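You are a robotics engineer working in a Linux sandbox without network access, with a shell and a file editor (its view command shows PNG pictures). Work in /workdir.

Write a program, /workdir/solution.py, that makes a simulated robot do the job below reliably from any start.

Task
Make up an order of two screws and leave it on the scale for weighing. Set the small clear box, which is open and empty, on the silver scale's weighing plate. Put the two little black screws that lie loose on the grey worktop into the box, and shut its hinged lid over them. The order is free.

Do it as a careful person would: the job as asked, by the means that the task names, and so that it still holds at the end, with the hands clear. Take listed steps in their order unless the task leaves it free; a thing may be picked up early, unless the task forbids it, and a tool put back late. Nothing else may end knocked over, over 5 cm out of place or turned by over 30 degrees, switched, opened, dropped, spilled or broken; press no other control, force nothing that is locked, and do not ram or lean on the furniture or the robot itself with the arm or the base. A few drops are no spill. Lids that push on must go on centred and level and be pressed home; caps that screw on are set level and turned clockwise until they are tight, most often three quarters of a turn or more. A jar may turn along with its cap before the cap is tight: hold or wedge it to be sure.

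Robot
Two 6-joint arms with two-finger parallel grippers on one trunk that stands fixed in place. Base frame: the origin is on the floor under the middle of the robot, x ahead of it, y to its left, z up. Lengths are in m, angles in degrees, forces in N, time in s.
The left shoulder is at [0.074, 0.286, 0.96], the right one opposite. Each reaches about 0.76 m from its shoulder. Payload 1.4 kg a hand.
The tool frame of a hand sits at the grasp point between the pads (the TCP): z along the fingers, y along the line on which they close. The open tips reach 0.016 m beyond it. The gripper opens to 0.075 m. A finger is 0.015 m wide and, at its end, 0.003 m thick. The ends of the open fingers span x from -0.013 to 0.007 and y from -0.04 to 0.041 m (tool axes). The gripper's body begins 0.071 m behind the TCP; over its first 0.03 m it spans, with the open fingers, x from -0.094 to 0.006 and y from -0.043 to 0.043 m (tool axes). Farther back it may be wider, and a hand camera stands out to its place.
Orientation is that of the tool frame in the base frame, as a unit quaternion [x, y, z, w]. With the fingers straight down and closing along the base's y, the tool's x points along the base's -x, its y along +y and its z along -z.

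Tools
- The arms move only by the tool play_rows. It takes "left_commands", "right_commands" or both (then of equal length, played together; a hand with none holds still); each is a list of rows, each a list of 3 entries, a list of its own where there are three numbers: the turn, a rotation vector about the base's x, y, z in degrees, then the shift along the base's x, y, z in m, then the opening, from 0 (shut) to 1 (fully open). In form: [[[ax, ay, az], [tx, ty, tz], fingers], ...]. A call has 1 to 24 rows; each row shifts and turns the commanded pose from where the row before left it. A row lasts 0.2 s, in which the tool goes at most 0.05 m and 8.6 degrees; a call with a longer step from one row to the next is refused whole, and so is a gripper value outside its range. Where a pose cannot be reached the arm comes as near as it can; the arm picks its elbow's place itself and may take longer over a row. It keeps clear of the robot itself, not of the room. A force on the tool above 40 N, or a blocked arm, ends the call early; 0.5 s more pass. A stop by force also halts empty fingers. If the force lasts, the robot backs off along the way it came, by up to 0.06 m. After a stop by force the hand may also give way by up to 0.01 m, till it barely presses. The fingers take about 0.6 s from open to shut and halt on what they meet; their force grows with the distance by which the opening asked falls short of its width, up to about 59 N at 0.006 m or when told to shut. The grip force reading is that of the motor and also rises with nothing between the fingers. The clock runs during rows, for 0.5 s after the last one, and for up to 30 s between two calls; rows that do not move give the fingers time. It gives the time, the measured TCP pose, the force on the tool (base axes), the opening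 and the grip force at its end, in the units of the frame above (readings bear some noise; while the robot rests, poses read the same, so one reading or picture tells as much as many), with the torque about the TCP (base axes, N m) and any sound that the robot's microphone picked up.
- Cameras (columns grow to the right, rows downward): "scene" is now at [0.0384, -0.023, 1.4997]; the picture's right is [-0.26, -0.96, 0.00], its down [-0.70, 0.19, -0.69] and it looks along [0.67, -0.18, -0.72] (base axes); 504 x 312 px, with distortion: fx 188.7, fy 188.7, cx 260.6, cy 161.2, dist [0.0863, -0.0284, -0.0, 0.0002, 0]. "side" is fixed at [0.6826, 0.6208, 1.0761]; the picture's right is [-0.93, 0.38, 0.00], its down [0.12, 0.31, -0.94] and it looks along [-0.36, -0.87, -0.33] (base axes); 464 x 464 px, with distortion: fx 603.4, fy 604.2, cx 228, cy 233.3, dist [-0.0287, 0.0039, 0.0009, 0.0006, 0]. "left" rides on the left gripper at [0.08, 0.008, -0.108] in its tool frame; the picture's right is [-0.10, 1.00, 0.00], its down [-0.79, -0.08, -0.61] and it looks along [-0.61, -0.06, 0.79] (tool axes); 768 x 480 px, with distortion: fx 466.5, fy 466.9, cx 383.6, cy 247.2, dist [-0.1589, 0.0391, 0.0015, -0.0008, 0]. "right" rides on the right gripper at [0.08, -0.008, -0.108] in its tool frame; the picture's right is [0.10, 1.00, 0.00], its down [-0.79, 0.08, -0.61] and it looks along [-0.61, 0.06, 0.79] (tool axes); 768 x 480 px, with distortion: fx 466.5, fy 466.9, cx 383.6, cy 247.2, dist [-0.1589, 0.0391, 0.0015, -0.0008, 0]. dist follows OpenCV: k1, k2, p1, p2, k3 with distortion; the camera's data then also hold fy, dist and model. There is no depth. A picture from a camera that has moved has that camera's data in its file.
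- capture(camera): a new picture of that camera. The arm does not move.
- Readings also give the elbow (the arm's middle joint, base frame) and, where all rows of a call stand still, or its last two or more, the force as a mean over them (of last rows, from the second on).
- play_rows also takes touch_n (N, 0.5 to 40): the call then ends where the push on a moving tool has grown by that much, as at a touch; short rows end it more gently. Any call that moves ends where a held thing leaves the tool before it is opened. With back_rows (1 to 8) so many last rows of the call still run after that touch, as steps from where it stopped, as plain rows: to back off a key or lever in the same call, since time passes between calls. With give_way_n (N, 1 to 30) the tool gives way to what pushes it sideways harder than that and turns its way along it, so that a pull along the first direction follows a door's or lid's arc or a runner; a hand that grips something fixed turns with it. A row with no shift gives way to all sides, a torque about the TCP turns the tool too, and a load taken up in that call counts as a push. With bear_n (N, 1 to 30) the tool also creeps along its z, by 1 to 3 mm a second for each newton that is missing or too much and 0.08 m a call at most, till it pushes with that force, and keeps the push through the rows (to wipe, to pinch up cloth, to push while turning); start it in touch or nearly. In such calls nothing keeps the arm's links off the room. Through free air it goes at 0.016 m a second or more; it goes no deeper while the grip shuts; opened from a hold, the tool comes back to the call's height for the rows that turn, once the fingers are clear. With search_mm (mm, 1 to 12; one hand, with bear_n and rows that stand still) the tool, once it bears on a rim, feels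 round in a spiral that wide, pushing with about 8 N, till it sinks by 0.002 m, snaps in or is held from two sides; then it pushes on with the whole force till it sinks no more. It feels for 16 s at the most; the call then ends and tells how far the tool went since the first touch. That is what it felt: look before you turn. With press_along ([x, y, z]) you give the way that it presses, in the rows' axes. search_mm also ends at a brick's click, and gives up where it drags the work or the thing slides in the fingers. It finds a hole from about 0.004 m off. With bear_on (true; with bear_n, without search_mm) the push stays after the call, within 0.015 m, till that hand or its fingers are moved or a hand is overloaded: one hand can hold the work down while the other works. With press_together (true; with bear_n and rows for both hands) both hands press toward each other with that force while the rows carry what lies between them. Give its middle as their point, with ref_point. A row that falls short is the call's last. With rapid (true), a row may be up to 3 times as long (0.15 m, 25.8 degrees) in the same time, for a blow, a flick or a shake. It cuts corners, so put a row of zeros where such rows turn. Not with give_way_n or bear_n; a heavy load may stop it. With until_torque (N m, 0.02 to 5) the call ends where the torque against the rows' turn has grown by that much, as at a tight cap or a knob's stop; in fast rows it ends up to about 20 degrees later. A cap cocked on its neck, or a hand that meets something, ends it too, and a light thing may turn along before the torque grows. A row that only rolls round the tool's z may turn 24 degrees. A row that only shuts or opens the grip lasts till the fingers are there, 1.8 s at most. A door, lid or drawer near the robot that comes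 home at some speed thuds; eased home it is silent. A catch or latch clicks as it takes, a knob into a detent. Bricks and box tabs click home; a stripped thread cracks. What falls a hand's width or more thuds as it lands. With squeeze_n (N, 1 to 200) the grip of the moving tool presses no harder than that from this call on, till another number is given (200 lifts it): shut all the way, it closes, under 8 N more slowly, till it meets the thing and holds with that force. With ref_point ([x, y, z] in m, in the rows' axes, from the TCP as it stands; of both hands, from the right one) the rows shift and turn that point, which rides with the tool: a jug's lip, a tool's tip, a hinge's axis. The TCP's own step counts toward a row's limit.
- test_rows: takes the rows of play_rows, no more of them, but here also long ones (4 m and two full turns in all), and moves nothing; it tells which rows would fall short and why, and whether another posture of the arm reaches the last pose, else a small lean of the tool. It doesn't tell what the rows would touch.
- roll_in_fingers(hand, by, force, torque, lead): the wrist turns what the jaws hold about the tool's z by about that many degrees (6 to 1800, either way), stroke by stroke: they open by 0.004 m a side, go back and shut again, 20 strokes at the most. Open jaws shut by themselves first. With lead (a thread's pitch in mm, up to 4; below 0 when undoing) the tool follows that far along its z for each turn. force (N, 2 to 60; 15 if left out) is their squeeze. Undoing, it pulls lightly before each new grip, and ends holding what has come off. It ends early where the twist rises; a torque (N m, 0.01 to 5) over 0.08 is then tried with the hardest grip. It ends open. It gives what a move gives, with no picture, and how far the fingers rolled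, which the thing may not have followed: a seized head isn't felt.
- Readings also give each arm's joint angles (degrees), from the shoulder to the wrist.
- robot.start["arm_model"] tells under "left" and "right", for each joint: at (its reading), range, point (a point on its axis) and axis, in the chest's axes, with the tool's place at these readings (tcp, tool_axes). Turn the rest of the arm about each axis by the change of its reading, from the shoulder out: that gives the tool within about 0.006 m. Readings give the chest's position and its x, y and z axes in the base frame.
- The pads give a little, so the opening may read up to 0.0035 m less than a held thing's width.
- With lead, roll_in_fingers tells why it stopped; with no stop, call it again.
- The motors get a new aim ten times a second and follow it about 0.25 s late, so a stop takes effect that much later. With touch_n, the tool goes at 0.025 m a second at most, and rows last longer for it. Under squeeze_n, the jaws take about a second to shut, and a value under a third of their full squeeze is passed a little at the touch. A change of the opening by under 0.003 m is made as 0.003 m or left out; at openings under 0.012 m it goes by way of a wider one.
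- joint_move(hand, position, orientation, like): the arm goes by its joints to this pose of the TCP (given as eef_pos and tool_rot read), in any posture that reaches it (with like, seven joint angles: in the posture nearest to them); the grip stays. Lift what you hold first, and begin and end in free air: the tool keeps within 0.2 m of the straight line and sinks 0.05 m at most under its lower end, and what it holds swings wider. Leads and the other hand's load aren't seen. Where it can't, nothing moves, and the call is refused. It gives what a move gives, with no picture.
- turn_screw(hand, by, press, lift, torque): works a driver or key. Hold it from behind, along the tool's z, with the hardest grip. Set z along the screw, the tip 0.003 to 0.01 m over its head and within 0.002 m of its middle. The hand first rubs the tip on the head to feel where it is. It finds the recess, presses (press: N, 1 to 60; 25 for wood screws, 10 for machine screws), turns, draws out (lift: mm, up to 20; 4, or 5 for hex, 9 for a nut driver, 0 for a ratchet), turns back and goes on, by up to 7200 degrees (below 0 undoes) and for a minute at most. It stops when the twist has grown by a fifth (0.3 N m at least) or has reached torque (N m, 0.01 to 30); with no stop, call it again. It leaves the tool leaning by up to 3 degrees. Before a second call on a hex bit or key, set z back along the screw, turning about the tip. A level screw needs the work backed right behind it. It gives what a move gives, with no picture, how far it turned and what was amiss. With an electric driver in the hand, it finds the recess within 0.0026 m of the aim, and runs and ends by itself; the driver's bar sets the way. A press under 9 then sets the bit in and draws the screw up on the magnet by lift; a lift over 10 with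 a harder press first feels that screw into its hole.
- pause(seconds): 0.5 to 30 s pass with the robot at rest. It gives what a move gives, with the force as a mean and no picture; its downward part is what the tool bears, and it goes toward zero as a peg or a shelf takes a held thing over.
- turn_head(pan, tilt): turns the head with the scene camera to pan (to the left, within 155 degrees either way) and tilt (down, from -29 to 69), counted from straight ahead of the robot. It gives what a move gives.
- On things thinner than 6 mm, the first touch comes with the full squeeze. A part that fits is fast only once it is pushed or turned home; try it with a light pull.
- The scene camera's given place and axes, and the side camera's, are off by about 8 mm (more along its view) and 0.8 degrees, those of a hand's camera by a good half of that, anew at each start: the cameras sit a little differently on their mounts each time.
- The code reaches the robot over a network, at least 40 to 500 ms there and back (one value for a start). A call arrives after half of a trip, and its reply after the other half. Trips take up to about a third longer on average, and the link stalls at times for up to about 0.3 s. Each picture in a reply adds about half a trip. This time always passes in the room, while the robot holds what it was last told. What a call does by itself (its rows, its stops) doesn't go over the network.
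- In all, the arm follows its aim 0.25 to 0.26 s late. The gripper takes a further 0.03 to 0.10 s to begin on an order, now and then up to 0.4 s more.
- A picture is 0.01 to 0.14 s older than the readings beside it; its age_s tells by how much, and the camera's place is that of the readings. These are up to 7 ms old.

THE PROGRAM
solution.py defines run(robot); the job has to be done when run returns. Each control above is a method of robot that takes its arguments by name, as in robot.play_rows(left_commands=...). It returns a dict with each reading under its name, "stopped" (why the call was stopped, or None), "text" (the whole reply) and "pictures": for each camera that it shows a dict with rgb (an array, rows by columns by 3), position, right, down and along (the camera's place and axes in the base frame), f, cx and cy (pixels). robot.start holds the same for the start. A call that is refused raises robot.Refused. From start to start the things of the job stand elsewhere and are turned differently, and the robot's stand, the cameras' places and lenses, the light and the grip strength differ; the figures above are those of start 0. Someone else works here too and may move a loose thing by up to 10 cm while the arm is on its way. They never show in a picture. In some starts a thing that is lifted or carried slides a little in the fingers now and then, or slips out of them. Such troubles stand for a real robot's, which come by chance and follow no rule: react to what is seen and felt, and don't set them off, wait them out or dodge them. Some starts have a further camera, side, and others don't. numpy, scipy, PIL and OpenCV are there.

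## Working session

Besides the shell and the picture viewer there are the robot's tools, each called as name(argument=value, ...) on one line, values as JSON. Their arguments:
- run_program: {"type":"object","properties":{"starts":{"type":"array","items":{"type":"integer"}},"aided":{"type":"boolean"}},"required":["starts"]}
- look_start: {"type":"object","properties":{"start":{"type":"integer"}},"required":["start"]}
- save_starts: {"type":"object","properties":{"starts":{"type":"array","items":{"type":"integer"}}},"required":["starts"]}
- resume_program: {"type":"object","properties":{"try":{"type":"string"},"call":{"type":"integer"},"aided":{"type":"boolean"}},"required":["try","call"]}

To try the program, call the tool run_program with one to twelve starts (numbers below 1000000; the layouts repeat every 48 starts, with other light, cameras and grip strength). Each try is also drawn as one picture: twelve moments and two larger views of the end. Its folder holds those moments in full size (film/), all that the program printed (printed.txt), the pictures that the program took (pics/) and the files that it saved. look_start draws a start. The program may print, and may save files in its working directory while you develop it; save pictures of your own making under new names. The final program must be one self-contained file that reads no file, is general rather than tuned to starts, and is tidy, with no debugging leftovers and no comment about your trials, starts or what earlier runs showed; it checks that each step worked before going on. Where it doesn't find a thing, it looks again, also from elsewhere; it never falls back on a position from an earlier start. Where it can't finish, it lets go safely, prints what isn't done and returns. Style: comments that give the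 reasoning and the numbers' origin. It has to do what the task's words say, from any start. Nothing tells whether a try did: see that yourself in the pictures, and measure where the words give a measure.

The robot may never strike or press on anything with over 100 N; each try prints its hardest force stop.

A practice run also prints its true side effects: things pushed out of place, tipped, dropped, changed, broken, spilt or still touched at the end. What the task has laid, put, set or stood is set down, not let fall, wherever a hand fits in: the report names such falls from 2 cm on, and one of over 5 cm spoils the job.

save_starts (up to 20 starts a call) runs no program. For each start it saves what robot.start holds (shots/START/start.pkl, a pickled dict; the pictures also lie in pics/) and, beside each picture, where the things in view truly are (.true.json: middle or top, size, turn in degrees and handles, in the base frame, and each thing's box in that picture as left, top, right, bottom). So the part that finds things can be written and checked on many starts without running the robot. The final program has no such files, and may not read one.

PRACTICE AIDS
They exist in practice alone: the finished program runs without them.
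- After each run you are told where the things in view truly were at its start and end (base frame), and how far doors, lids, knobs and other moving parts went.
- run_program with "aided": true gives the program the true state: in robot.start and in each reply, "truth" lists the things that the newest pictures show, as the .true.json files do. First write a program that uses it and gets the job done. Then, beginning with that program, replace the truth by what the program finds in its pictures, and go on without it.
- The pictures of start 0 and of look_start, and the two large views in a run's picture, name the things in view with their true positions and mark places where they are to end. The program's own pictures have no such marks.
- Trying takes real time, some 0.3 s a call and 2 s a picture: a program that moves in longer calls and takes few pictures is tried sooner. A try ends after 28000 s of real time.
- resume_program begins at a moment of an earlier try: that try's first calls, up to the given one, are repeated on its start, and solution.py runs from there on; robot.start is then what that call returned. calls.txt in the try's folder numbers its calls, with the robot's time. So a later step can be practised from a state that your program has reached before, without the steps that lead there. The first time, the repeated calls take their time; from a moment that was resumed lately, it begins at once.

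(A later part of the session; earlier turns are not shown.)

```bash
cd /workdir && cat src/f_job.py
```

```text
# Left hand's fingertips, heading, lean and gap; the right hand's are mirrored.
SURVEY = [((0.33, 0.20, 0.96), 0, -5, 0.075), ((0.42, 0.22, 0.92), 0, 15, 0.03), ((0.40, 0.12, 0.93), -15, 0, 0.01)]
LOOKOUTS = [np.array([x, y, TOP]) for x in (0.40, 0.53, 0.66) for y in (-0.24, -0.08, 0.08, 0.24)]
SURE_SCALE = 0.3
SURE_BOX = 0.45
SAME_BOX = 0.35
SURE_SCREW = 0.87
SCREWS = 2
SCREW_LENGTH, SCREW_HEAD = 0.011, 0.0053
FLOOR = 0.003
MOST_STEPS = 30
LID_ANGLES = range(0, 151, 10)


class Hold(NamedTuple):
    """Where the thing in the hand was taken, and its width between the fingers."""
    grip: Pose
    width: float


def feasible(plan, what, trouble=Stuck):
    if plan.cost >= TOO_COSTLY:
        raise trouble(f"{what} is out of reach")
    return plan


class Job:
    def __init__(self, robot):
        self.robot, self.room = robot, Room()
        self.arms = [Arm(robot, name, self.room) for name in ("right", "left")]
        self.map = WorktopMap([arm.calibration for arm in self.arms])
        self.expected_box = np.array([0.53, -0.15, TOP])
        self.expected_screw = LOOKOUTS[4]
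        self.held = None
        self.loose, self.inside, self.decoys = [], [], []
        self.surveys = self.lifted = self.released = self.misses = self.folds = 0
        self.filled = self.shut = False

    def work(self):
        for _ in range(MOST_STEPS):
            try:
                if self.room.scale is None:
                    self.survey()
                elif self.room.box is None:
                    self.seek_box()
                elif not self.box_on_plate() or self.lid_out_of_reach():
                    self.set_box_on_plate()
                elif not self.filled:
                    self.fill_box()
                elif not self.shut:
                    self.shut_lid()
                else:
                    return
            except Setback as setback:
                note('SETBACK', setback, truth=True)
                self.withdraw()
        raise Stuck("too many steps went wrong")

    def box_on_plate(self):
        room = self.room
        return bool(room.scale and room.box and room.box.point[2] == PLATE and on_pan(room.scale, room.box, 0))

    def lid_out_of_reach(self):
        return not self.shut and plan_fold(self.arms, self.room.box).cost > 2 * SECOND_CARRY

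    def left_to_do(self):
        steps = {"set the box on the scale": self.box_on_plate(), "put both screws in": self.filled,
                 "shut the lid": self.shut}
        return [step for step, done in steps.items() if not done]

    # Moving and looking

    def park(self, arm):
        if norm(arm.pose.tip - arm.parking.tip) > 0.01:
            arm.travel(arm.parking._replace(gap=arm.pose.gap), 0.04)

    def bring(self, arm, pose):
        """Take one hand to a pose, with the other out of its way, and look from there."""
        if arm is not self.arm:
            self.park(self.arm)
        self.arm = arm
        arm.travel(pose, 0.035)
        return self.look()

    def look(self, touching=False):
        arm = self.arm
        view = View(arm.picture(), arm.calibration, arm.gap(), touching)
        self.map.add(view)
        arm.offset = np.zeros(3)
        if view.matches >= 40:
            arm.offset = view.place + view.axes @ arm.calibration.tip_seen - arm.measured().tip
        note('look', arm.name[0], view.matches, arm.offset * 1000, truth=True)
        if scale_is_missing(view, self.room.scale):
            self.room.scale = None
            raise Setback("the scale isn't where it was")
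        self.room.cabinet = self.room.cabinet or find_cabinet(self.map.views, self.room.scale)
        return view

    def withdraw(self):
        """Put back whatever the hand holds, and lift it clear."""
        arm = self.arm
        for _ in range(3):
            try:
                if self.held and arm.holds(self.held.width):
                    arm.travel(self.held.grip.raised(0.015), 0.02)
                    arm.follow([self.held.grip.raised(-0.002)], 0.006, push=True)
                self.let_go()
                return
            except Setback:
                continue

    def let_go(self):
        """Open just enough to free a screw or the box's wall (wider, the fingers would jam in the box), and rise."""
        arm = self.arm
        if arm.pose.gap < 0.01:
            arm.grip(max(arm.gap() + (0.005 if arm.gap() < 0.02 else 0.009), 0.012), squeeze_n=200)
        self.held, arm.load = None, np.zeros((0, 3))
        arm.rise(PLATE + 0.04)

    def lookouts(self, spots):
        """Pictures of these spots in turn, each from both arms where they can see it."""
        for spot in spots:
            for arm in sorted(self.arms, key=lambda arm: norm(arm.shoulder - spot)):
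                heading = arm.bearing(spot)
                poses = (Pose(spot - back * ahead(heading), heading, lean, gap=0.012).backed(0.13)
                         for back, lean in ((0.03, 0), (0.03, 15), (0.03, 30), (0.06, 35), (0.10, 35)))
                pose = next((pose for pose in poses if arm.strain(pose) < 1), None)
                if pose and spot[1] * arm.side > -0.15:
                    yield self.bring(arm, pose)

    def search_from(self, point):
        return self.lookouts([point] + sorted(LOOKOUTS, key=lambda spot: norm(spot - point)))

    # Finding the things

    def survey(self):
        views, room = [], self.room
        elsewhere = np.array([-0.02, -0.03, 0.02]) * (self.surveys % 3)
        self.surveys += 1
        self.park(self.arms[1])
        if room.cabinet:
            self.park(self.arms[0])
        for arm in self.arms:
            self.arm, shots = arm, []
            for tip, heading, lean, gap in SURVEY:
                arm.follow([Pose((tip + elsewhere) * [1, arm.side, 1], heading * arm.side, lean, gap=gap)], 0.045)
                shots.append((arm.picture(), arm.calibration, arm.gap()))
            quality = measure_fingertips([View(*shot) for shot in shots])
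            note('tips', round(quality, 2))
            views += [View(*shot) for shot in shots]
            self.park(arm)
        self.map.begin(views)
        scale = find_scale(views)
        if scale.score < SURE_SCALE:
            raise Setback("the scale wasn't seen")
        room.scale, room.cabinet, room.box, self.loose = scale, find_cabinet(views, scale), None, []
        self.spot_box(views[:3], WORK_LOW, WORK_HIGH)
        if room.box:
            self.expected_box = room.box.point
        for view in views:
            self.spot_loose_screws(view)
        note([v.matches for v in views], 'scale', room.scale, 'cab', room.cabinet, 'box', room.box, 'scr', *self.loose)

    def spot_box(self, views, low, high):
        """Look for the box between two corners of the floor plan: on the worktop, or else on the scale."""
        room = self.room
        for level in (TOP, PLATE):
            for box in find_box(views, low, high, level, room.lid):
                note('spot_box', box)
                on_level = (scale_distance(room.scale, box.point) < 0) == (level == PLATE)
                doubted = any(norm(box.point - decoy) < 0.02 for decoy in self.decoys)
                if on_level and room.before_cabinet(box.point[None])[0] > 0 and box.score >= SURE_BOX + 0.1 * doubted:
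                    room.box = box
                    return

    def seek_box(self):
        for view in self.search_from(self.expected_box):
            # Seen from farther than this, the room's own edges can pass for the box.
            middle = view.place[:2] + 0.1 * ahead(self.arm.pose.heading)[:2]
            self.spot_box([view], np.maximum(middle - 0.16, WORK_LOW), np.minimum(middle + 0.16, WORK_HIGH))
            if self.room.box:
                return
        raise Stuck("the box wasn't found")

    def check_box(self, view, reach=0.015, lids=None):
        """Measure the box anew from close by, and note the screws that show in it."""
        room = self.room
        box, lid = refind_box([view], room.box, reach, lids or (room.lid,))
        note('box', box, lid)
        if box.score < SAME_BOX:
            self.decoys.append(room.box.point)
            room.box = None
            raise Setback("the box isn't where it was")
        room.box, room.lid, self.expected_box = box, lid, box.point
        self.count_screws(view)
        return box

    def count_screws(self, view):
        """Walls and glare may hide a screw but never add one, so the largest count stands."""
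        box = self.room.box
        if self.lifted:
            seen = spot_screws(view, box.point[2] + FLOOR, lambda points: (np.abs(box.to_local(points)[:, :2]) < BOX_HALF).all(1))
            note('inside', *seen)
            if len(seen) >= len(self.inside):
                self.inside = [box.to_local(screw.point) for screw in seen[:self.lifted]]

    def spot_loose_screws(self, view, near=None):
        """Note the sure screws on the worktop and the scale; give the one near a known place, even if it is faint."""
        room = self.room
        speckled = cv2.blur(view.worktop.astype(np.float32), (50, 50))

        def beside_box(points):
            return room.box is None or block_distance(room.box.to_local(points)[:, :2], 0, BOX_HALF) > 0.001

        def on_worktop(points):
            cells = (points[:, :2] - GRID_POINTS[0, 0, :2]) / GRID
            return ((sample(speckled, cells) > 0.2) & (room.before_cabinet(points) > 0) & beside_box(points)
                    & ~hidden_by_scale(view, room.scale, points, 0.0))

        def on_scale(points):
            panel = block_distance(room.scale.to_local(points)[:, :2], [-0.086, -0.017], [0.0125, 0.048])
            return (scale_distance(room.scale, points) < -0.002) & (panel > 0.002) & beside_box(points)

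        seen = spot_screws(view, TOP, on_worktop) + (spot_screws(view, PLATE, on_scale) if self.lifted else [])
        for screw in seen:
            same = [s for s in self.loose if norm(s.point - screw.point) < 0.015]
            if screw.score >= max([SURE_SCREW] + [s.score for s in same]):
                self.loose = [s for s in self.loose if s not in same] + [screw]
        return next((screw for screw in seen if near and norm(screw.point - near.point) < 0.025), None)

    # The box

    def set_box_on_plate(self):
        room = self.room
        stand = feasible(plan_stand(self.arms, room.scale, room.box), "the box").goal
        plan = plan_carry(plan_grips(self.arms, room.box), room.box, stand)
        arm = plan.arm
        note('stand', stand, 'carry', plan)
        box = self.check_box(self.bring(arm, plan.pose.backed(0.035)))
        _, _, grip, width = feasible(plan_carry(plan_grips([arm], box), box, stand), "the box", Setback)
        arm.settle(grip.backed(0.015), 0.002)
        before, box = box, self.check_box(self.look(), 0.006)
        grip = carried(grip, before, box)
        arm.settle(grip, 0.002)
        note(arm, 'down', grip)
        arm.grip(0.0, squeeze_n=200 if width == WALL else 15)
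        note(arm, 'shut', grip)
        if not arm.holds(width):
            raise Setback("the box isn't gripped as meant")
        grip = grip._replace(tip=np.r_[grip.tip[:2], arm.measured().tip[2]], gap=0.0)
        self.held = Hold(grip, width)
        corners = np.r_[rectangle(BOX_HALF, 0), [lid_point(room.lid, LID_WIDTH, s * BOX_HALF[0]) for s in (-1, 1)]]
        room.box, arm.load = None, (box.to_world(corners) - grip.tip) @ grip.tool
        down = carried(grip, box, stand)
        try:
            arm.rise(grip.tip[2] + PLATE + 0.012 - box.point[2])
            arm.travel(down.raised(0.015), 0.025)
            self.look()
            note(arm, 'over pan', down)
            arm.follow([down.raised(-0.004)], 0.006, push=True)
            note(arm, 'down', down)
        finally:
            self.expected_box = np.r_[arm.measured().tip[:2], TOP]
        room.box = stand
        self.let_go()
        self.check_box(self.step_back(), 0.02)

    def step_back(self):
        """Look at what lies under the lifted fingertips; the camera sees it best from a little farther back."""
        pose = self.arm.pose
        return self.bring(self.arm, pose.shifted(-0.0008 * pose.lean * ahead(pose.heading)))

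    # The screws

    def fill_box(self):
        if len(self.inside) < SCREWS and (self.released >= SCREWS or not self.loose):
            self.seek_screws()
        if len(self.inside) < SCREWS and self.loose:
            self.pick_screw(min(self.loose, key=lambda s: norm(s.point - self.arm.shoulder) - 5 * s.score))
            self.drop_screw()
        elif max(len(self.inside), self.released) >= SCREWS:
            self.filled = True
        else:
            raise Stuck("a screw wasn't found")

    def seek_screws(self):
        """Look into the box along its length, then over the whole worktop, till a missing screw shows."""
        if self.lifted >= SCREWS:
            plan = feasible(plan_fold(self.arms, self.room.box), "the box")
            self.check_box(self.bring(plan.arm, plan.pose.backed(0.045)))
        views = self.search_from(self.expected_screw)
        while len(self.inside) < SCREWS and not self.loose and (view := next(views, None)):
            self.spot_loose_screws(view)
            self.count_screws(view)

    def refind_screw(self, view, screw):
        """Measure a screw anew. A glint can spoil its shape; if its place is still dark, the old measure stands."""
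        seen = self.spot_loose_screws(view, screw)
        note('seen', seen)
        self.forget(screw)
        if seen:
            self.forget(seen)
            self.loose.append(seen)
        elif not dark_at(view, screw.point + SCREW_AXIS * UP):
            raise Setback("the screw isn't where it was")
        return seen or screw

    def missed(self, why):
        """Count a miss. After two, a faint find may be no screw at all, and has to show anew."""
        self.misses += 1
        self.loose = [screw for screw in self.loose if screw.score >= SURE_SCREW or self.misses < 2]
        return Setback(why)

    def forget(self, screw):
        self.loose = [other for other in self.loose if norm(other.point - screw.point) > 0.015]

    def land(self, grip):
        """Set the open fingertips down about a screw. Landings scatter by 1.2 mm, so hop till one is good."""
        arm, drift = self.arm, np.zeros(3)
        for _ in range(6):
            aim = grip.shifted(-drift)
            arm.follow([aim.raised(0.006), aim.raised(-0.002)], 0.003, push=True)
            note('hop', (arm.measured().tip - grip.tip) @ turn([0, 0, grip.heading]) * 1000)
            if on_target(arm.measured(), grip):
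                return
            drift += 0.5 * (arm.measured().tip - grip.tip) * [1, 1, 0]

    def pick_screw(self, screw):
        arms = [arm for arm in self.arms if plan_reach([arm], self.room.box.to_world([0, 0, 0.006]), 0.016).arm]
        plan = feasible(plan_screw(arms, screw, self.misses), "a screw")
        note('screw', screw, plan)
        arm, self.expected_screw = plan.arm, screw.point
        screw = self.refind_screw(self.bring(arm, plan.pose.backed(0.035)), screw)
        _, _, grip, endwise = again = plan_screw([arm], screw, self.misses)
        if again.cost > plan.cost + 2 or norm(turn_of(grip.tool @ plan.pose.tool.T)) > 25:
            raise self.missed("the screw lies otherwise than it seemed")
        arm.follow([grip.backed(0.008).raised(0.004)], 0.008)
        for _ in range(3):
            self.land(grip)
            # Between the fingers the screw lies in shadow; if it doesn't show there, the earlier measure stands.
            screw = self.spot_loose_screws(self.look(touching=True), screw) or screw
            grip = screw_grip(screw, grip.heading, grip.lean, endwise)
            note('miss', (arm.measured().tip - grip.tip) @ turn([0, 0, grip.heading]) * 1000)
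            if on_target(arm.measured(), grip):
                break
        width = SCREW_LENGTH if endwise else SCREW_HEAD
        arm.grip(0.0075 if endwise else 0.0042, squeeze_n=4 if endwise else 200)
        if arm.gap() > width + 0.0003 and endwise:
            arm.grip(0.0075, squeeze_n=9)
        note(arm, 'shut', grip)
        if not arm.holds(width):
            raise self.missed("the screw isn't gripped as meant")
        self.forget(screw)
        self.lifted, self.misses = self.lifted + 1, 0
        self.held = Hold(grip._replace(gap=arm.pose.gap), width)

    def check_hold(self):
        if not self.arm.holds(self.held.width):
            raise Setback("the screw has left the fingers")

    def drop_screw(self):
        arm, room = self.arm, self.room
        along = max((0.012, -0.012), key=lambda x: min([abs(x - other[0]) for other in self.inside] + [1])) if self.inside else (0.012, -0.012)[self.released % 2]
        try:
            arm.rise(self.held.grip.tip[2] + 0.024)
            self.check_hold()
            drop = feasible(plan_reach([arm], room.box.to_world([along, 0, 0.006]), arm.pose.gap), "the box").pose
            arm.travel(drop.raised(0.032).shifted(-0.015 * ahead(drop.heading)), 0.025)
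            box = self.check_box(self.look())
            drop = drop._replace(tip=box.to_world([along, 0, 0.006]) - 0.005 * ahead(drop.heading))
            arm.settle(drop.raised(0.014))
            arm.follow([drop], 0.005)
            note(arm, 'in', drop)
        finally:
            self.expected_screw = np.r_[arm.measured().tip[:2], TOP]
        self.check_hold()
        self.released += 1
        self.let_go()
        self.check_box(self.step_back())

    # The lid

    def shut_lid(self):
        room = self.room
        plan = feasible(plan_fold(self.arms, room.box), "the lid")
        arm = plan.arm
        note('fold', plan)
        box = self.check_box(self.bring(arm, plan.pose.backed(0.045)), lids=LID_ANGLES if self.folds else None)
        level = feasible(plan_fold([arm], box), "the lid", Setback).pose
        self.folds += 1
        arm.settle(level.raised(0.03), 0.002)
        arm.follow([level], 0.008, push=True)
        note(arm, 'down', level)
        arm.grip(0.06, squeeze_n=2)
        if room.lid > 110:
            arm.grip(0.04)
            note(arm, 'upright', level)
            room.box = box = slid(box)
            arm.grip(0.06)
        clicked = False
        for gap in (0.062, 0.052, 0.044, 0.036, 0.028, 0.022, 0.017):
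            arm.follow([fold_pose(level, box, gap)], 0.005, push=True)
            note(arm, f'fold {gap}', arm.pose)
            if clicked := "click" in arm.reply.get("heard", ""):
                break
        arm.follow([fold_pose(level, box, gap + 0.012).shifted(0.003 * (UP - box.axes[:, 1]))], 0.005, squeeze_n=200)
        arm.rise(PLATE + 0.05)
        self.check_box(self.bring(arm, level.backed(0.045)), lids=LID_ANGLES)
        self.shut = room.lid <= 10 and (clicked or self.folds > 1)


def run(robot):
    job = Job(robot)
    try:
        job.work()
    except (Stuck, robot.Refused) as trouble:
        print(f"Stopped, as {trouble}. Not done: {'; '.join(job.left_to_do())}.")
        with suppress(robot.Refused):
            job.withdraw()
    for arm in job.arms:
        with suppress(Setback, robot.Refused):
            job.park(arm)
```

```bash
cd /workdir && cat src/d_arm.py src/e_plan.py
```

```text
FULL_GAP = 0.075
TAB_REACH, TAB_HEIGHTS = 0.015, TOP + np.array([0.057, 0.154, 0.252])
STRETCHED = 50
FRICTION = np.array([0.22, 0.0, 0.1, 0.3, 0.25, 0.25])
# Tool axes: x, y beyond the pad's face, z.
FINGER_HULL = np.array([(6, 2.5, 16), (-5, 2.5, 16), (6, 4.7, 4), (-16, 4, 5), (6, 6.7, -8), (-24, 6, -7),
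                        (6, 11, -20), (-42, 9, -15), (6, 19, -34), (-65, 14, -32), (8, 27, -48), (8, 27, -66),
                        (-100, 20, -55)]) * 1e-3
# Tool axes: x, y, z, radius.
BODY_HULL = np.array([(x, y, z, 0) for x in (-100, 6) for y in (-45, 45) for z in (-70, -110)]
                     + [(88, 0, -117, 25)]) * 1e-3


class Stuck(Exception):
    """The job can't go on."""


class Setback(Exception):
    """A step went wrong; the job takes stock and tries again."""


class Pose(NamedTuple):
    """Where the fingertips are, how the hand stands (see attitude) and how far it is open."""
    tip: np.ndarray
    heading: float
    lean: float
    bank: float = 0.0
    gap: float = FULL_GAP

    @property
    def tool(self):
        return attitude(self.heading, self.lean, self.bank)

    def shifted(self, by):
        return self._replace(tip=self.tip + by)

    def raised(self, by):
        return self.shifted(by * UP)

    def backed(self, by):
        return self.shifted(-by * self.tool[:, 2])

    def steps_to(self, goal, pace, turn_pace=7.0):
        """Evenly spaced poses from this one (left out) to the goal, all with the goal's gap."""
        turned = norm(turn_of(goal.tool @ self.tool.T))
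        count = int(max(norm(goal.tip - self.tip) / pace, turned / turn_pace)) + 1
        return [Pose(*(a + (b - a) * (k + 1) / count for a, b in zip(self[:4], goal)), goal.gap) for k in range(count)]


def block_distance(points, middle, half):
    return (np.abs(points - middle) - half).max(-1)


class Room:
    """What the arms must keep clear of: the worktop, the scale, the cabinet and the box."""

    def __init__(self):
        self.scale = self.cabinet = self.box = None
        self.lid = LID_OPEN

    def height_over(self, points, mind_box):
        spare = points[:, 2] - TOP
        if self.scale:
            spare = np.minimum(spare, np.maximum(scale_distance(self.scale, points), points[:, 2] - PLATE))
        if self.box and mind_box:
            local, (_, out, high) = self.box.to_local(points), lid_point(self.lid, LID_WIDTH)
            tray = block_distance(local, 0, [*BOX_HALF, BOX_HEIGHT])
            lid = block_distance(local, [0, (out + HINGE[1]) / 2, 0], [BOX_HALF[0], abs(out - HINGE[1]) / 2, high])
            spare = np.minimum(spare, np.minimum(tray, lid) - 0.001)
        return spare

    def before_cabinet(self, points, radii=0.0):
        if self.cabinet is None:
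            return np.ones(len(points))
        face = -self.cabinet.to_local(points)[:, 0] - radii
        from_tab = np.abs(points[:, 2:] - TAB_HEIGHTS).min(1) - radii
        between_tabs = face - TAB_REACH * np.clip(1.6 - from_tab / 0.015, 0, 1)
        return np.maximum(face - TAB_REACH, np.minimum(between_tabs, 0.002))


class Arm:
    """Moves one hand's fingertips to true places, and takes its pictures."""

    def __init__(self, robot, name, room):
        self.robot, self.name, self.room, self.reply = robot, name, room, robot.start
        self.side = 1 if name == "left" else -1
        self.kinematics = Kinematics(robot.start["arm_model"][name], np.array(robot.start["chest position"]))
        self.calibration = Calibration(self.kinematics, robot.start["pictures"][name], *self.reading())
        self.shoulder = self.kinematics.points[0]
        self.aim = self.reading()
        self.lag_errors = np.zeros((2, 6))
        self.offset = np.zeros(3)
        self.load = np.zeros((0, 3))
        self.pose = self.measured()
        self.parking = Pose(np.array([0.28, 0.30 * self.side, 0.96]), 0, 0)

    def reading(self):
        return (np.array(self.reply[self.name + "_eef_pos"]),
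                Rotation.from_quat(self.reply[self.name + "_tool_rot"]).as_matrix())

    def gap(self):
        return self.reply[self.name + "_finger_gap"]

    def measured(self):
        """The hand's true pose, as far as readings and calibration tell it."""
        tcp, tool = self.calibration.true_pose(*self.reading())
        heading, bank, pitch = Rotation.from_matrix(tool * [-1, 1, -1]).as_euler("ZXY", degrees=True)
        return Pose(tcp + tool @ TIP + self.offset, heading, -pitch, bank, self.gap())

    def bearing(self, point):
        """The heading that points from the shoulder to this point."""
        return np.degrees(np.arctan2(*(point - self.shoulder)[1::-1]))

    def joints_for(self, pose):
        return self.calibration.joints_for(pose.tip - self.offset - pose.tool @ TIP, pose.tool)

    def spare(self, pose, mind_box=True, grace=0.0):
        """How much room a pose leaves: over the things below, before the cabinet, and in the joints' ranges."""
        tool, joints = pose.tool, self.joints_for(pose)
        finger = FINGER_HULL + [0, pose.gap / 2, 0]
        local = np.r_[finger, finger * [1, -1, 1], BODY_HULL[:, :3]] - TIP
        radii = np.r_[np.zeros(2 * len(finger)), BODY_HULL[:, 3]] + 0.04 * np.linalg.norm(local, axis=1)
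        wrist = pose.tip + tool @ (self.kinematics.tool.T @ (self.kinematics.wrist - self.kinematics.tcp) - TIP)
        motor = wrist - 0.07 * self.kinematics.links(joints)[4][0] @ self.kinematics.axes[4]
        points = np.r_[np.r_[local, self.load] @ tool.T + pose.tip, [wrist, motor]]
        radii = np.r_[radii, np.zeros(len(self.load)), 0.05, 0.052]
        limits = np.r_[joints - self.kinematics.range[:, 0], self.kinematics.range[:, 1] - joints]
        return np.array([(self.room.height_over(points + grace * UP, mind_box) - radii).min(),
                         self.room.before_cabinet(points, radii).min(),
                         0.001 * min(limits.min(), (joints[2] - 30) / 2, 3 * (joints[2] - 26))])

    def strain(self, *poses, mind_box=False):
        """A cost: nothing with 10 mm and 10 degrees to spare, and steeply more once there is too little."""
        spare = np.min([self.spare(pose, mind_box, grace=0.01) for pose in poses], axis=0) / 0.01
        return float(np.sum(3 * np.clip(1 - spare, 0, None) ** 2 + 30 * np.clip(-spare, 0, None)))

    def lag_limits(self, joints):
        """How far each joint's aim must lie under or over its reading before the joint moves."""
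        friction = FRICTION + 0.075 * np.abs(self.kinematics.weight_moments(joints))
        return np.sort([-friction, friction] + self.lag_errors, axis=0)

    def follow(self, goals, pace=0.03, push=False, **options):
        """Take the hand through these poses in straight lines."""
        kinematics = self.kinematics
        joints = kinematics.inverse(*self.reading())
        lag = kinematics.inverse(*self.aim) - joints
        rows, last, swung = [], self.measured(), 0
        for goal in goals:
            for pose in last.steps_to(goal, pace):
                wanted = self.joints_for(pose)
                limits = self.lag_limits(wanted)
                swing = abs(min(wanted[2], STRETCHED) - min(joints[2], STRETCHED))
                lag, joints = np.clip(lag + 6 * (wanted - joints), *limits), wanted
                rows += self.rows_to(*kinematics.forward(joints + lag), pose.gap, swing / 2)
                swung += swing
            last = goal
        self.pose = last
        self.play(rows, **options)
        if not push:
            if swung > 4:
                self.reply = self.robot.pause(seconds=1.5)
            trailing = joints + lag - kinematics.inverse(*self.reading())
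            self.lag_errors += 0.4 * (lag == limits) * np.clip(trailing - limits, -0.6, 0.6)

    def rows_to(self, tcp, tool, gap, slow=0.0):
        shift, rotation = tcp - self.aim[0], turn_of(tool @ self.aim[1].T)
        count = int(max(norm(shift) / 0.049, norm(rotation) / 8.5, slow)) + 1
        self.aim = tcp, tool
        return [[(rotation / count).tolist(), (shift / count).tolist(), float(np.clip(gap / FULL_GAP, 0, 1))]] * count

    def play(self, rows, **options):
        for first in range(0, len(rows), 24):
            self.reply = self.robot.play_rows(**{self.name + "_commands": rows[first:first + 24]}, **options)
            if self.reply["stopped"]:
                self.aim = self.reading()
                self.pose = self.measured()._replace(gap=self.pose.gap)
                raise Setback(self.reply["stopped"])

    def settle(self, goal, within=0.0015, pace=0.01):
        """Go to a pose near by, and correct till the fingertips rest within that distance of it."""
        for _ in range(4):
            self.follow([goal], pace)
            if norm(self.measured().tip - goal.tip) < within:
                break

    def cleared(self, pose, needed):
        """The pose, moved up or back till it has the room needed."""
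        for _ in range(40):
            short = self.spare(pose) < needed
            if short[0]:
                pose = pose.raised(0.003)
            elif short[1]:
                pose = pose.shifted(-0.003 * self.room.cabinet.axes[:, 0])
            elif short[2] and self.joints_for(pose)[2] < STRETCHED:
                pose = pose.shifted(-0.003 * ahead(self.bearing(pose.tip)))
            else:
                break
        return pose

    def travel(self, goal, pace=0.03):
        """Go straight to the goal, but bend the way wherever it would come too near to something."""
        start = self.measured()
        needed = np.minimum(np.minimum(self.spare(start), self.spare(goal)) - 0.001, [0.015, 0.015, 0.005])
        self.follow([self.cleared(pose, needed) for pose in start.steps_to(goal, 0.02)], pace)

    def rise(self, height):
        """Lift the hand straight up, or back where a drawer's tab is over it. Short lifts can stick, so check."""
        start = self.measured()._replace(gap=self.pose.gap)
        if start.tip[2] < height:
            needed = [-1, min(self.spare(start)[1], 0.003) - 0.001, -1]
            way = [self.cleared(pose, needed) for pose in start.steps_to(start.raised(height - start.tip[2]), 0.012)]
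            self.follow(way, 0.02)
            if self.measured().tip[2] < height - 0.005:
                self.settle(way[-1], 0.005)

    def grip(self, gap, **options):
        """Open or shut the fingers. A thing that settles between them may end the call; the gap tells the outcome."""
        self.pose = self.pose._replace(gap=gap)
        with suppress(Setback):
            self.play(self.rows_to(*self.aim, gap), **options)

    def holds(self, width):
        """Whether a thing of that width is between the fingers; the pads give by up to 2 mm, and most on hard things."""
        pressing = self.reply[self.name + "_finger_force"] > 2 or self.gap() > self.pose.gap + 0.002
        return pressing and max(0.0008, 0.85 * width - 0.0005) < self.gap() < width + 0.0025

    def picture(self):
        return self.robot.capture(camera=self.name)["pictures"][self.name]


LEANS = {20: 0, 28: 0.1, 12: 0.1, 34: 0.4, 40: 0.9, 45: 1.6}
SCREW_LEANS = (5, 12, 20, 28, 34, 40, 45)
SCREW_TURNS = [(askew, True) for askew in range(-20, 21, 5)] + [(askew, False) for askew in range(-40, 41, 10)]
PAN_HALF = np.array([0.070, 0.070])
PINCH_HEIGHT = 0.006
WALL, LENGTH = 0.0018, 0.062
FOLD_BANK = 30
FOLD_SHIFT = np.array([0.0, 0.013, 0.0])
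TOO_COSTLY = 25
SECOND_CARRY = 7


class Plan(NamedTuple):
    cost: float
    arm: Arm = None
    pose: Pose = None
    goal: object = None


def cheapest(plans, strain, limit=TOO_COSTLY):
    """The plan whose own cost and strain add up least; strains are only worked out while they can matter."""
    best = Plan(TOO_COSTLY)
    for plan in sorted(plans, key=lambda p: p.cost):
        if plan.cost >= limit:
            break
        cost = plan.cost + strain(plan, limit - plan.cost)
        if cost < limit:
            best, limit = plan._replace(cost=cost), cost
    return best


def facing(arm, point, direction):
    """Of the two headings along a line, the one that points away from the shoulder."""
    return arm.bearing(point) + wrap(direction - arm.bearing(point), 180)


def working_strain(arm, pose, *more, mind_box=False):
    """The strain of working at a pose, and of the pose 35 mm back from which the hand looks at it."""
    return arm.strain(pose, pose.backed(0.035), *more, mind_box=mind_box)


def sideways(arm, pose):
    """A mild cost for a hand that is turned away from its arm's own plane."""
    return (wrap(pose.heading - arm.bearing(pose.tip)) / 90) ** 2


def carried(pose, box, stand):
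    """The hand's pose when the box that it holds has gone to its new stand."""
    return pose._replace(tip=stand.to_world(box.to_local(pose.tip)), heading=pose.heading + wrap(stand.yaw - box.yaw))


def box_grips(arm, box):
    """The ways to hold the box: cost, where the fingertips go, heading, opening, and the width held."""
    along, across = facing(arm, box.point, box.yaw), facing(arm, box.point, box.yaw + 90)
    for back in (0.003, 0.022):
        yield 40 * back, box.to_world([0, -BOX_HALF[1], PINCH_HEIGHT]) - back * ahead(along), along, 0.02, WALL
    for end in (-BOX_HALF[0], BOX_HALF[0]):
        yield 0.6, box.to_world([end, 0, PINCH_HEIGHT]) - 0.003 * ahead(across), across, 0.02, WALL
    for back in (0.003, 0.011, 0.018) if ahead(across) @ box.axes[:, 1] < 0 else (0.003,):
        yield 0.6 + 80 * back, box.to_world([0, 0, 0.003]) - back * ahead(across), across, FULL_GAP, LENGTH


def plan_grips(arms, box):
    """All grips on the box that an arm can reach; the goal of each is the width held."""
    plans = []
    for arm in arms:
        for (own_cost, tip, heading, gap, width), (lean, cost) in product(box_grips(arm, box), LEANS.items()):
            pose = Pose(tip, heading, lean, gap=gap)
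            plans.append(Plan(own_cost + cost + sideways(arm, pose) + working_strain(arm, pose), arm, pose, width))
    return [plan for plan in plans if plan.cost < TOO_COSTLY]


def plan_carry(grips, box, stand, limit=TOO_COSTLY):
    """The best of these grips for setting the box down; the lean stays, as the box is to stay level."""
    def strain(plan, _):
        down = carried(plan.pose, box, stand)
        return sideways(plan.arm, down) + working_strain(plan.arm, down)
    return cheapest(grips, strain, limit)


def plan_reach(arms, point, gap, heading=None):
    """Bring the fingertips to a point on the plate, as upright as the arm's length allows."""
    plans = [Plan(cost, arm, Pose(point, arm.bearing(point) if heading is None else facing(arm, point, heading), lean, gap=gap))
             for arm, (lean, cost) in product(arms, LEANS.items())]
    return cheapest(plans, lambda plan, _: working_strain(plan.arm, plan.pose))


def slid(box):
    """Where the box stands once the fingers have pushed its lid upright."""
    return Place(*box.to_world(FOLD_SHIFT), box.yaw)


def fold_pose(level, box, gap):
    """The hand rolled about the tip of the finger at the box's front wall, lifting the one behind the lid."""
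    side = np.sign(level.tool[:, 1] @ box.axes[:, 1])
    pose = level._replace(bank=side * FOLD_BANK, gap=gap)
    front = box.to_world([box.to_local(level.tip)[0], -BOX_HALF[1] - 0.001, 0])
    return pose._replace(tip=front + side * pose.tool[:, 1] * gap / 2)


def plan_fold(arms, box, limit=TOO_COSTLY):
    """Take the box's front wall and the open lid's edge, 65 mm apart, between the fingers."""
    middle = box.to_world([0, 0.0155, 0])
    plans = []
    for arm, (lean, cost) in product(arms, LEANS.items()):
        heading = facing(arm, middle, box.yaw)
        pose = Pose(middle - 0.002 * ahead(heading), heading, lean)
        plans.append(Plan(cost + (wrap(heading - arm.bearing(middle)) / 50) ** 2, arm, pose))

    def strain(plan, _):
        folding = fold_pose(plan.pose, slid(box), 0.045)
        return working_strain(plan.arm, plan.pose, folding, folding.raised(0.03))
    return cheapest(plans, strain, limit)


def on_pan(scale, box, margin):
    corners = scale.to_local(box.to_world(rectangle(BOX_HALF, 0))) - PAN_MIDDLE
    return bool((np.abs(corners[:, :2]) < PAN_HALF - margin).all())


def plan_stand(arms, scale, box):
    """Where on the pan the box should stand: near the middle, and so that all later steps can be reached."""
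    grips, stands = plan_grips(arms, box), []
    least = min([TOO_COSTLY] + [grip.cost for grip in grips])
    for x, y in product((0, -0.012, -0.022, -0.03), (-0.028, -0.014, 0, 0.014, 0.028)):
        point = scale.to_world(PAN_MIDDLE + [x, y, 0])
        filling = sum(min(plan_reach([arm], point, 0.016).cost, 8) for arm in arms) / 2
        for stand in (Place(*point, yaw) for yaw in range(0, 360, 15)):
            if on_pan(scale, stand, 0.008) and on_pan(scale, slid(stand), 0.008):
                off = norm((stand.point + slid(stand).point) / 2 - scale.to_world(PAN_MIDDLE))
                stands.append(Plan(least + filling + (off / 0.022) ** 2 + abs(wrap(stand.yaw - box.yaw)) / 200, goal=stand))

    def strain(plan, limit):
        folding = plan_fold(arms, plan.goal, limit).cost
        if box.point[2] == TOP:
            folding = min(folding, SECOND_CARRY)
        return folding + plan_carry(grips, box, plan.goal, limit + least - folding).cost - least
    return cheapest(stands, strain)


def screw_grip(screw, heading, lean, endwise):
    """The pose in which the pads' lowest part meets the screw's two ends, or else its head."""
    back = np.interp(lean, (5, 20, 34, 45), (0.0053, 0.0027, 0.0008, -0.0015))
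    point = screw.to_world([0 if endwise else -0.004, 0, 0])
    return Pose(point - back * ahead(heading), heading, lean, gap=0.024 if endwise else 0.02)


def on_target(pose, grip):
    """Whether the pads would meet the screw; the more the hand leans, the narrower they are at the screw's height."""
    miss = (pose.tip - grip.tip) @ turn([0, 0, grip.heading])
    return bool((np.abs(miss) < [np.interp(grip.lean, (5, 28), (0.002, 0.0009)), 0.0025, 0.004]).all())


def plan_screw(arms, screw, misses=0):
    """Take a screw end to end if an arm can, with the fingers' flat ends as level as can be; else by its head."""
    plans = []
    for arm, lean, (askew, endwise) in product(arms, SCREW_LEANS, SCREW_TURNS):
        heading = facing(arm, screw.point, screw.yaw + askew + 90 * endwise)
        cost = (lean / 24) ** 2 + 3 * norm(screw.point - arm.shoulder)
        cost += (askew / 14) ** 2 * (1 + lean / 20) if endwise else (askew / 25) ** 2 + 7 - 3 * min(misses, 3)
        plans.append(Plan(cost, arm, screw_grip(screw, heading, lean, endwise), endwise))
    return cheapest(plans, lambda plan, _: working_strain(plan.arm, plan.pose, mind_box=True))
```

```bash
cd /workdir && cat src/a_base.py src/z_tap.py; cat nn.sh n.sh pv.py; cat dev.py
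```

```text
from contextlib import suppress
from itertools import product
from typing import NamedTuple

import cv2
import numpy as np
from scipy.ndimage import map_coordinates
from scipy.optimize import minimize
from scipy.spatial.transform import Rotation

UP = np.array([0.0, 0.0, 1.0])
TOP = 0.78
TIP = np.array([0.006, 0.0, 0.016])
FINGER = np.array([[6, 10.9, -20], [6, 6.7, -8], [6, 4.7, 4], [6, 2.5, 16], [6, 0, 16],
                   [-5, 0, 16], [-15.7, 0, 5], [-24.1, 0, -7]]) * 1e-3


def turn(vector):
    """Rotation matrix of a rotation vector in degrees."""
    return cv2.Rodrigues(np.radians(np.asarray(vector, float)))[0]


def turn_of(matrix):
    """Rotation vector, in degrees, of a rotation matrix."""
    return Rotation.from_matrix(matrix).as_rotvec(degrees=True)


def norm(vector):
    return float(np.linalg.norm(vector))


def wrap(angle, period=360.0):
    return (angle + period / 2) % period - period / 2


def blur(image, sigma):
    return cv2.GaussianBlur(image, (0, 0), sigma)


def disc(radius):
    return cv2.getStructuringElement(cv2.MORPH_ELLIPSE, (2 * radius + 1,) * 2)


def cross(a, b):
    return np.array([a[1] * b[2] - a[2] * b[1], a[2] * b[0] - a[0] * b[2], a[0] * b[1] - a[1] * b[0]])


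def angle_about(axis, a, b):
    """Angle that turns a into b about the axis."""
    a, b = a - axis * (a @ axis), b - axis * (b @ axis)
    return np.degrees(np.arctan2(axis @ cross(a, b), a @ b))


def ahead(heading):
    return turn([0, 0, heading])[:, 0]


def attitude(heading, lean=0.0, bank=0.0):
    return turn([0, 0, heading]) @ turn([bank, 0, 0]) @ turn([0, -lean, 0]) @ np.diag([-1.0, 1.0, -1.0])


class Kinematics:
    """One arm's joints, from the robot's own arm model (its third entry is a dummy joint)."""

    JOINTS = [0, 1, 3, 4, 5, 6]

    def __init__(self, model, chest):
        self.at = np.array(model["at"])[self.JOINTS]
        self.range = np.array(model["range"])[self.JOINTS]
        self.points = np.array(model["point"])[self.JOINTS] + chest
        axes = np.array(model["axis"])[self.JOINTS]
        self.axes = axes / np.linalg.norm(axes, axis=1)[:, None]
        self.tcp = np.array(model["tcp"]) + chest
        self.tool = Rotation.from_matrix(np.array(model["tool_axes"]).T).as_matrix()
        roll_point, roll_axis = self.points[5], self.axes[5]
        self.wrist = roll_point + roll_axis * ((self.points[4] - roll_point) @ roll_axis)

    def links(self, joints):
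        """How each link has moved from the model's posture, as (rotation, shift)."""
        rotation, shift, moves = np.eye(3), np.zeros(3), []
        for point, axis, change in zip(self.points, self.axes, joints - self.at):
            step = turn(axis * change)
            shift, rotation = shift + rotation @ (point - step @ point), rotation @ step
            moves.append((rotation, shift))
        return moves

    def forward(self, joints):
        rotation, shift = self.links(joints)[-1]
        return rotation @ self.tcp + shift, rotation @ self.tool

    def inverse(self, tcp, tool):
        """Joint angles (elbow up) for a tool pose; beyond the arm's length, those of the stretched arm."""
        axes, points, pitch_axis = self.axes, self.points, self.axes[1]
        total = tool @ self.tool.T
        wrist = tcp + total @ (self.wrist - self.tcp)
        swing = angle_about(axes[0], self.wrist - points[0], wrist - points[0])
        back = turn(-swing * axes[0])
        wrist, total = back @ (wrist - points[0]) + points[0], back @ total
        roll_axis = total @ axes[5]
        yaw_axis = cross(pitch_axis, roll_axis) * np.sign(cross(pitch_axis, axes[5]) @ axes[4])
        pitch = angle_about(pitch_axis, axes[4], yaw_axis)
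        pitched = turn(pitch * pitch_axis)
        yaw = angle_about(axes[4], axes[5], pitched.T @ roll_axis)
        roll = angle_about(axes[5], axes[4], turn(-yaw * axes[4]) @ pitched.T @ total @ axes[4])
        spans = np.array([wrist - pitched @ (self.wrist - points[3]) - points[1],
                          points[2] - points[1], points[3] - points[2]])
        goal, upper, fore = spans - np.outer(spans @ pitch_axis, pitch_axis)
        cosine = (goal @ goal - upper @ upper - fore @ fore) / (2 * norm(upper) * norm(fore))
        bend = angle_about(pitch_axis, upper, fore)
        elbow = np.sign(bend) * np.degrees(np.arccos(np.clip(cosine, -1, 1))) - bend
        shoulder = angle_about(pitch_axis, upper + turn(elbow * pitch_axis) @ fore, goal)
        return self.at + [swing, shoulder, elbow, pitch - shoulder - elbow, yaw, roll]

    def weight_moments(self, joints):
        """Rough moments (N m) of the arm's own weight about its joints."""
        moves = self.links(joints)
        masses = [(2, 1.2, (self.points[2] + self.points[3]) / 2), (3, 0.8, self.points[4]),
                  (5, 0.9, self.wrist + 0.06 * self.tool[:, 2])]
        moments = np.zeros(6)
        for link, mass, centre in masses:
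            centre = moves[link][0] @ centre + moves[link][1]
            for j in range(link + 1):
                arm = centre - moves[j][0] @ self.points[j] - moves[j][1]
                axis = moves[j][0] @ self.axes[j]
                moments[j] += 9.8 * mass * (arm[0] * axis[1] - arm[1] * axis[0])
        return moments


class Calibration:
    """What lies between one arm's readings and the truth."""

    SPREAD = np.r_[[1.5, 1.0, 1.0, 2.5, 2.5, 2.5], [0.1, 0.1, 0.5, 0.5], [0.5] * 3, [0.0003, 0.0003, 0.0006]]

    def __init__(self, kinematics, picture, tcp, tool):
        self.kinematics = kinematics
        place, axes = camera_pose(picture)
        self.given_place, self.given_axes = tool.T @ (place - tcp), tool.T @ axes
        self.tip_seen = (TIP - self.given_place) @ self.given_axes
        self.errors = np.zeros(len(self.SPREAD))

    def slack(self, moments, errors):
        return errors[:6] + np.r_[0, errors[6:10], 0] * moments

    def mount(self, errors=None):
        errors = self.errors if errors is None else errors
        axes = self.given_axes @ turn(errors[10:13])
        return TIP - axes @ (self.tip_seen + errors[13:16]), axes

    def true_pose(self, tcp, tool):
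        joints = self.kinematics.inverse(tcp, tool)
        return self.kinematics.forward(joints + self.slack(self.kinematics.weight_moments(joints), self.errors))

    def joints_for(self, tcp, tool):
        """What the joints read when the tool truly has this pose."""
        joints = self.kinematics.inverse(tcp, tool)
        return joints - self.slack(self.kinematics.weight_moments(joints), self.errors)


def camera_pose(picture):
    axes = np.array([picture["right"], picture["down"], picture["along"]], float).T
    return np.array(picture["position"], float), Rotation.from_matrix(axes).as_matrix()


import pickle, time, os
np.set_printoptions(precision=1, suppress=True, linewidth=200)
TAP = None
class Tap:
    """dev only: records calls; replays the first calls of an earlier try"""
    def __init__(self, robot, replay=None, upto=0):
        global TAP
        TAP = self; self.loud = False
        self.robot, self.log, self.old, self.upto = robot, [], replay, upto
        self.start = replay[0][2] if replay else robot.start
        self.log.append(('start', {}, self.start))
        self.Refused = robot.Refused if robot is not None else KeyError
    def live(self): return len(self.log) > self.upto
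    def __getattr__(self, name):
        def call(**kw):
            if not self.live():
                n, _, reply = self.old[len(self.log)]
                assert n == name, (len(self.log), n, name)
            else:
                if self.robot is None: raise EOFError('log ends')
                reply = getattr(self.robot, name)(**kw)
            self.log.append((name, kw, reply))
            if self.live() or self.loud:
                extra = [l for l in reply.get('text', '').split('\n') if 'sound' in l.lower() or 'heard' in l.lower()]
                if reply.get('stopped') or extra: out(f"#{len(self.log)-1} !!", reply.get('stopped') or '', *extra)
            return reply
        return call
    def save(self): pickle.dump(self.log, open('log.pkl', 'wb'))
def out(*a):
    if TAP.robot is None: print(*a)
    else: print(*a, file=open('notes.txt', 'a'))
def truth_line(tr):
    out = []
    for t in tr or []:
        if t['name'] == 'clear screw box': out.append(f"box {t['centre']} y{t['yaw']:.0f} t{t['tilt']}")
        if t['name'] == 'screw box lid': out.append(f"lid {t['now']}")
        if t['name'] == 'motor screw' and t['yaw'] not in (-70, -115): out.append(f"scr {t['centre']} y{t['yaw']:.0f}")
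    return ' | '.join(out)
def ps(p): return f'({p.point[0]:.4f},{p.point[1]:.4f},{p.yaw:.1f}; {p.score:.2f})'
def fmt(x):
    if isinstance(x, Place): return ps(x)
    if isinstance(x, Plan): return f"<{x.cost:.1f} {x.arm and x.arm.name} {fmt(x.pose)} {fmt(x.goal) if x.goal is not None else ''}>"
    if isinstance(x, Pose): return f"{(x.tip * 1000).round()} h{x.heading:.0f} l{x.lean:.0f} b{x.bank:.0f}"
    return str(x)
def note(*a, truth=False):
    if not (TAP.live() or TAP.loud): return
    if a and a[0] == 'SETBACK' and TAP.robot is not None: print(f'#{len(TAP.log)-1}', str(a[1])[:70])
    if a and isinstance(a[0], Arm):
        arm, r = a[0], a[0].reply; h = arm.name
        a = (a[1], (arm.measured().tip - (a[2].tip if len(a) > 2 else 0)) * 1000, 'F', r[h + '_contact_force'], 'gap', r[h + '_finger_gap'], r[h + '_finger_force'], *a[3:])
    out(f"#{len(TAP.log)-1}", *map(fmt, a), truth_line(TAP.log[-1][2].get('truth')) if truth else '')
def tell(robot, tag='', cam='side'):
    robot.capture(camera=cam); note(tag, truth=True)
def run(robot):
    tap = Tap(robot, pickle.load(open(f'/workdir/runs/{RESUME[0]}/log.pkl', 'rb')), RESUME[1]) if RESUME else Tap(robot)
    try: main(tap)
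    finally: tap.save()
#!/bin/bash
# nn.sh TRY lo hi
sed 's/ F \[[^]]*\]//; s/  */ /g; s/\[ /[/g' /workdir/runs/$1*/notes.txt | cut -c1-${4:-150} | awk -F'[# ]' -v lo=$2 -v hi=$3 '$2>=lo && $2<=hi'
#!/bin/bash
# n.sh TRY PATTERN : short notes
for d in /workdir/runs/$1*; do echo "== $(basename $d)"; grep -E "$2" $d/notes.txt | sed 's/ F \[[^]]*\]//; s/  */ /g' | cut -c1-${3:-140}; done
exec(open('/workdir/dev.py').read())
L=getlog(sys.argv[1]); ks=[int(k) for k in sys.argv[4:]] or [k for k,e in enumerate(L) if e[0]=='capture']
mont([pic(L,k) for k in ks],'/workdir/v/a.png',int(sys.argv[2]),float(sys.argv[3]),ks)
import pickle,sys,time,glob,os
from mont import mont
for f in sorted(glob.glob('/workdir/src/[a-y]_*.py')): exec(compile(open(f).read(),f,'exec'))
_run=globals().get('run')
RESUME=None
exec(open('/workdir/src/z_tap.py').read())
np.set_printoptions(precision=2,suppress=True,linewidth=220)
def getlog(t): return pickle.load(open(sorted(glob.glob(f'/workdir/runs/{t}*'))[0]+'/log.pkl','rb'))
def replayer(t,loud=True):
    L=getlog(t); tap=Tap(None,L,len(L)-1); tap.loud=loud
    return tap
def ortho(V,z,xr,yr,res,grid=0.02):
    X,Y=np.meshgrid(np.arange(*xr,res),np.arange(*yr,res)); P=np.dstack([X,Y,np.full_like(X,z)]).astype(np.float32)
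    acc=0;w=0
    for v in V:
        uv=v.project(P); m=cv2.remap(v.free,uv,None,0).astype(float)[...,None]
        acc=acc+m*cv2.remap(v.rgb[...,::-1].copy(),uv,None,cv2.INTER_CUBIC); w=w+m
    im=(255*(acc/np.maximum(w,1)/255)**0.7).astype(np.uint8)
    if grid:
        for x in np.arange(np.ceil(xr[0]/grid)*grid,xr[1]-res,grid):
            for y in np.arange(np.ceil(yr[0]/grid)*grid,yr[1]-res,grid):
                cv2.circle(im,(int(round((x-xr[0])/res)),int(round((y-yr[0])/res))),1,(0,0,255) if abs(x*10-round(x*10))<1e-6 or abs(y*10-round(y*10))<1e-6 else (0,255,0),-1)
    return im
def overlay(v,P,size=400,span=0.06,c=None,gamma=0.7,dots=True):
    X=P.mean(0) if c is None else c; m=v.project(X); w=span*v.focal/np.linalg.norm(X-v.place); k=size/2/w
    A=np.array([[k,0,size/2-k*m[0]],[0,k,size/2-k*m[1]]])
    im=cv2.warpAffine((255*(v.rgb[...,::-1]/255.)**gamma).astype(np.uint8),A,(size,size),flags=cv2.INTER_CUBIC)
    if dots:
        for p in v.project(P): cv2.circle(im,tuple(np.round(A@np.r_[p,1]).astype(int)),1,(0,0,255),-1)
    return im
def finger_points(v):
    place,axes=v.calibration.mount()
    share=np.linspace(0,1,4)[:,None,None]
    pts=(FINGER[:-1]+share*np.diff(FINGER,axis=0)).reshape(-1,3)
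    pts=np.concatenate([(pts+[0,v.gap/2,0])*[1,s,1] for s in(-1,1)])
    return ((pts-place)@axes)@v.axes.T+v.place
def pic(L,k,cam=None,gamma=0.7):
    p=L[k][2]['pictures']; p=p[cam or list(p)[0]]
    return (255*(p['rgb'][...,::-1]/255.)**gamma).astype(np.uint8)
```

```bash
cd /workdir && ./nn.sh 043_start74 36 56 260; cat runs/043_start74/calls.txt | sed -n 36,56p | cut -c1-260; cat runs/043_start74/printed.txt | tail -20
```

```text
#36 down [0.8 0.6 -1.3] gap 0.0018 57.1 
#40 look r 198 [-1.6 -0.6 -1.5] 
#40 box (0.5731,-0.0235,-44.3; 0.58) 150.0 
#40 screw (0.4440,-0.1841,-55.0; 0.96) <1.3 right [440. -187. 780.] h35 l5 b0 True> 
#42 look r 107 [-1.1 0.1 0.5] 
#42 seen (0.4443,-0.1856,-55.0; 0.95) 
#44 hop [0.8 1.1 1.3] 
#45 look r 8 [0. 0. 0.] 
#45 miss [1.1 -0.2 0.8] 
#46 shut [1.5 -0.1 0.8] gap 0.0101 21.8 
#49 look r 245 [-0.6 -1.2 -0.2] 
#49 box (0.5730,-0.0240,-44.0; 0.62) 150.0 
#49 inside 
#50 !! stopped in row 3 (right hand): the held thing left the tool; the commanded pose is now the measured one
#50 SETBACK stopped in row 3 (right hand): the held thing left the tool; the commanded pose is now the measured one 
#51 !! heard: thud
#52 screw (0.5348,0.2030,45.0; 0.97) <1.6 left [531. 207. 780.] h-45 l5 b0 True> 
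36 59.6 s play_rows
37 60.8 s play_rows
38 62.1 s play_rows
39 63.3 s play_rows
40 63.5 s capture
41 67.0 s play_rows
42 67.2 s capture
43 69.4 s play_rows
44 71.1 s play_rows
45 71.3 s capture
46 73.8 s play_rows
47 74.9 s play_rows
48 77.7 s play_rows
49 77.9 s capture
50 80.0 s play_rows
51 81.1 s play_rows
52 82.5 s play_rows
53 88.1 s play_rows
54 89.0 s play_rows
55 91.2 s pause
56 95.3 s play_rows
#17 the box isn't where it was
#50 stopped in row 3 (right hand): the held thing left the tool; the comma
Stopped, as a screw wasn't found. Not done: put both screws in; shut the lid.
```

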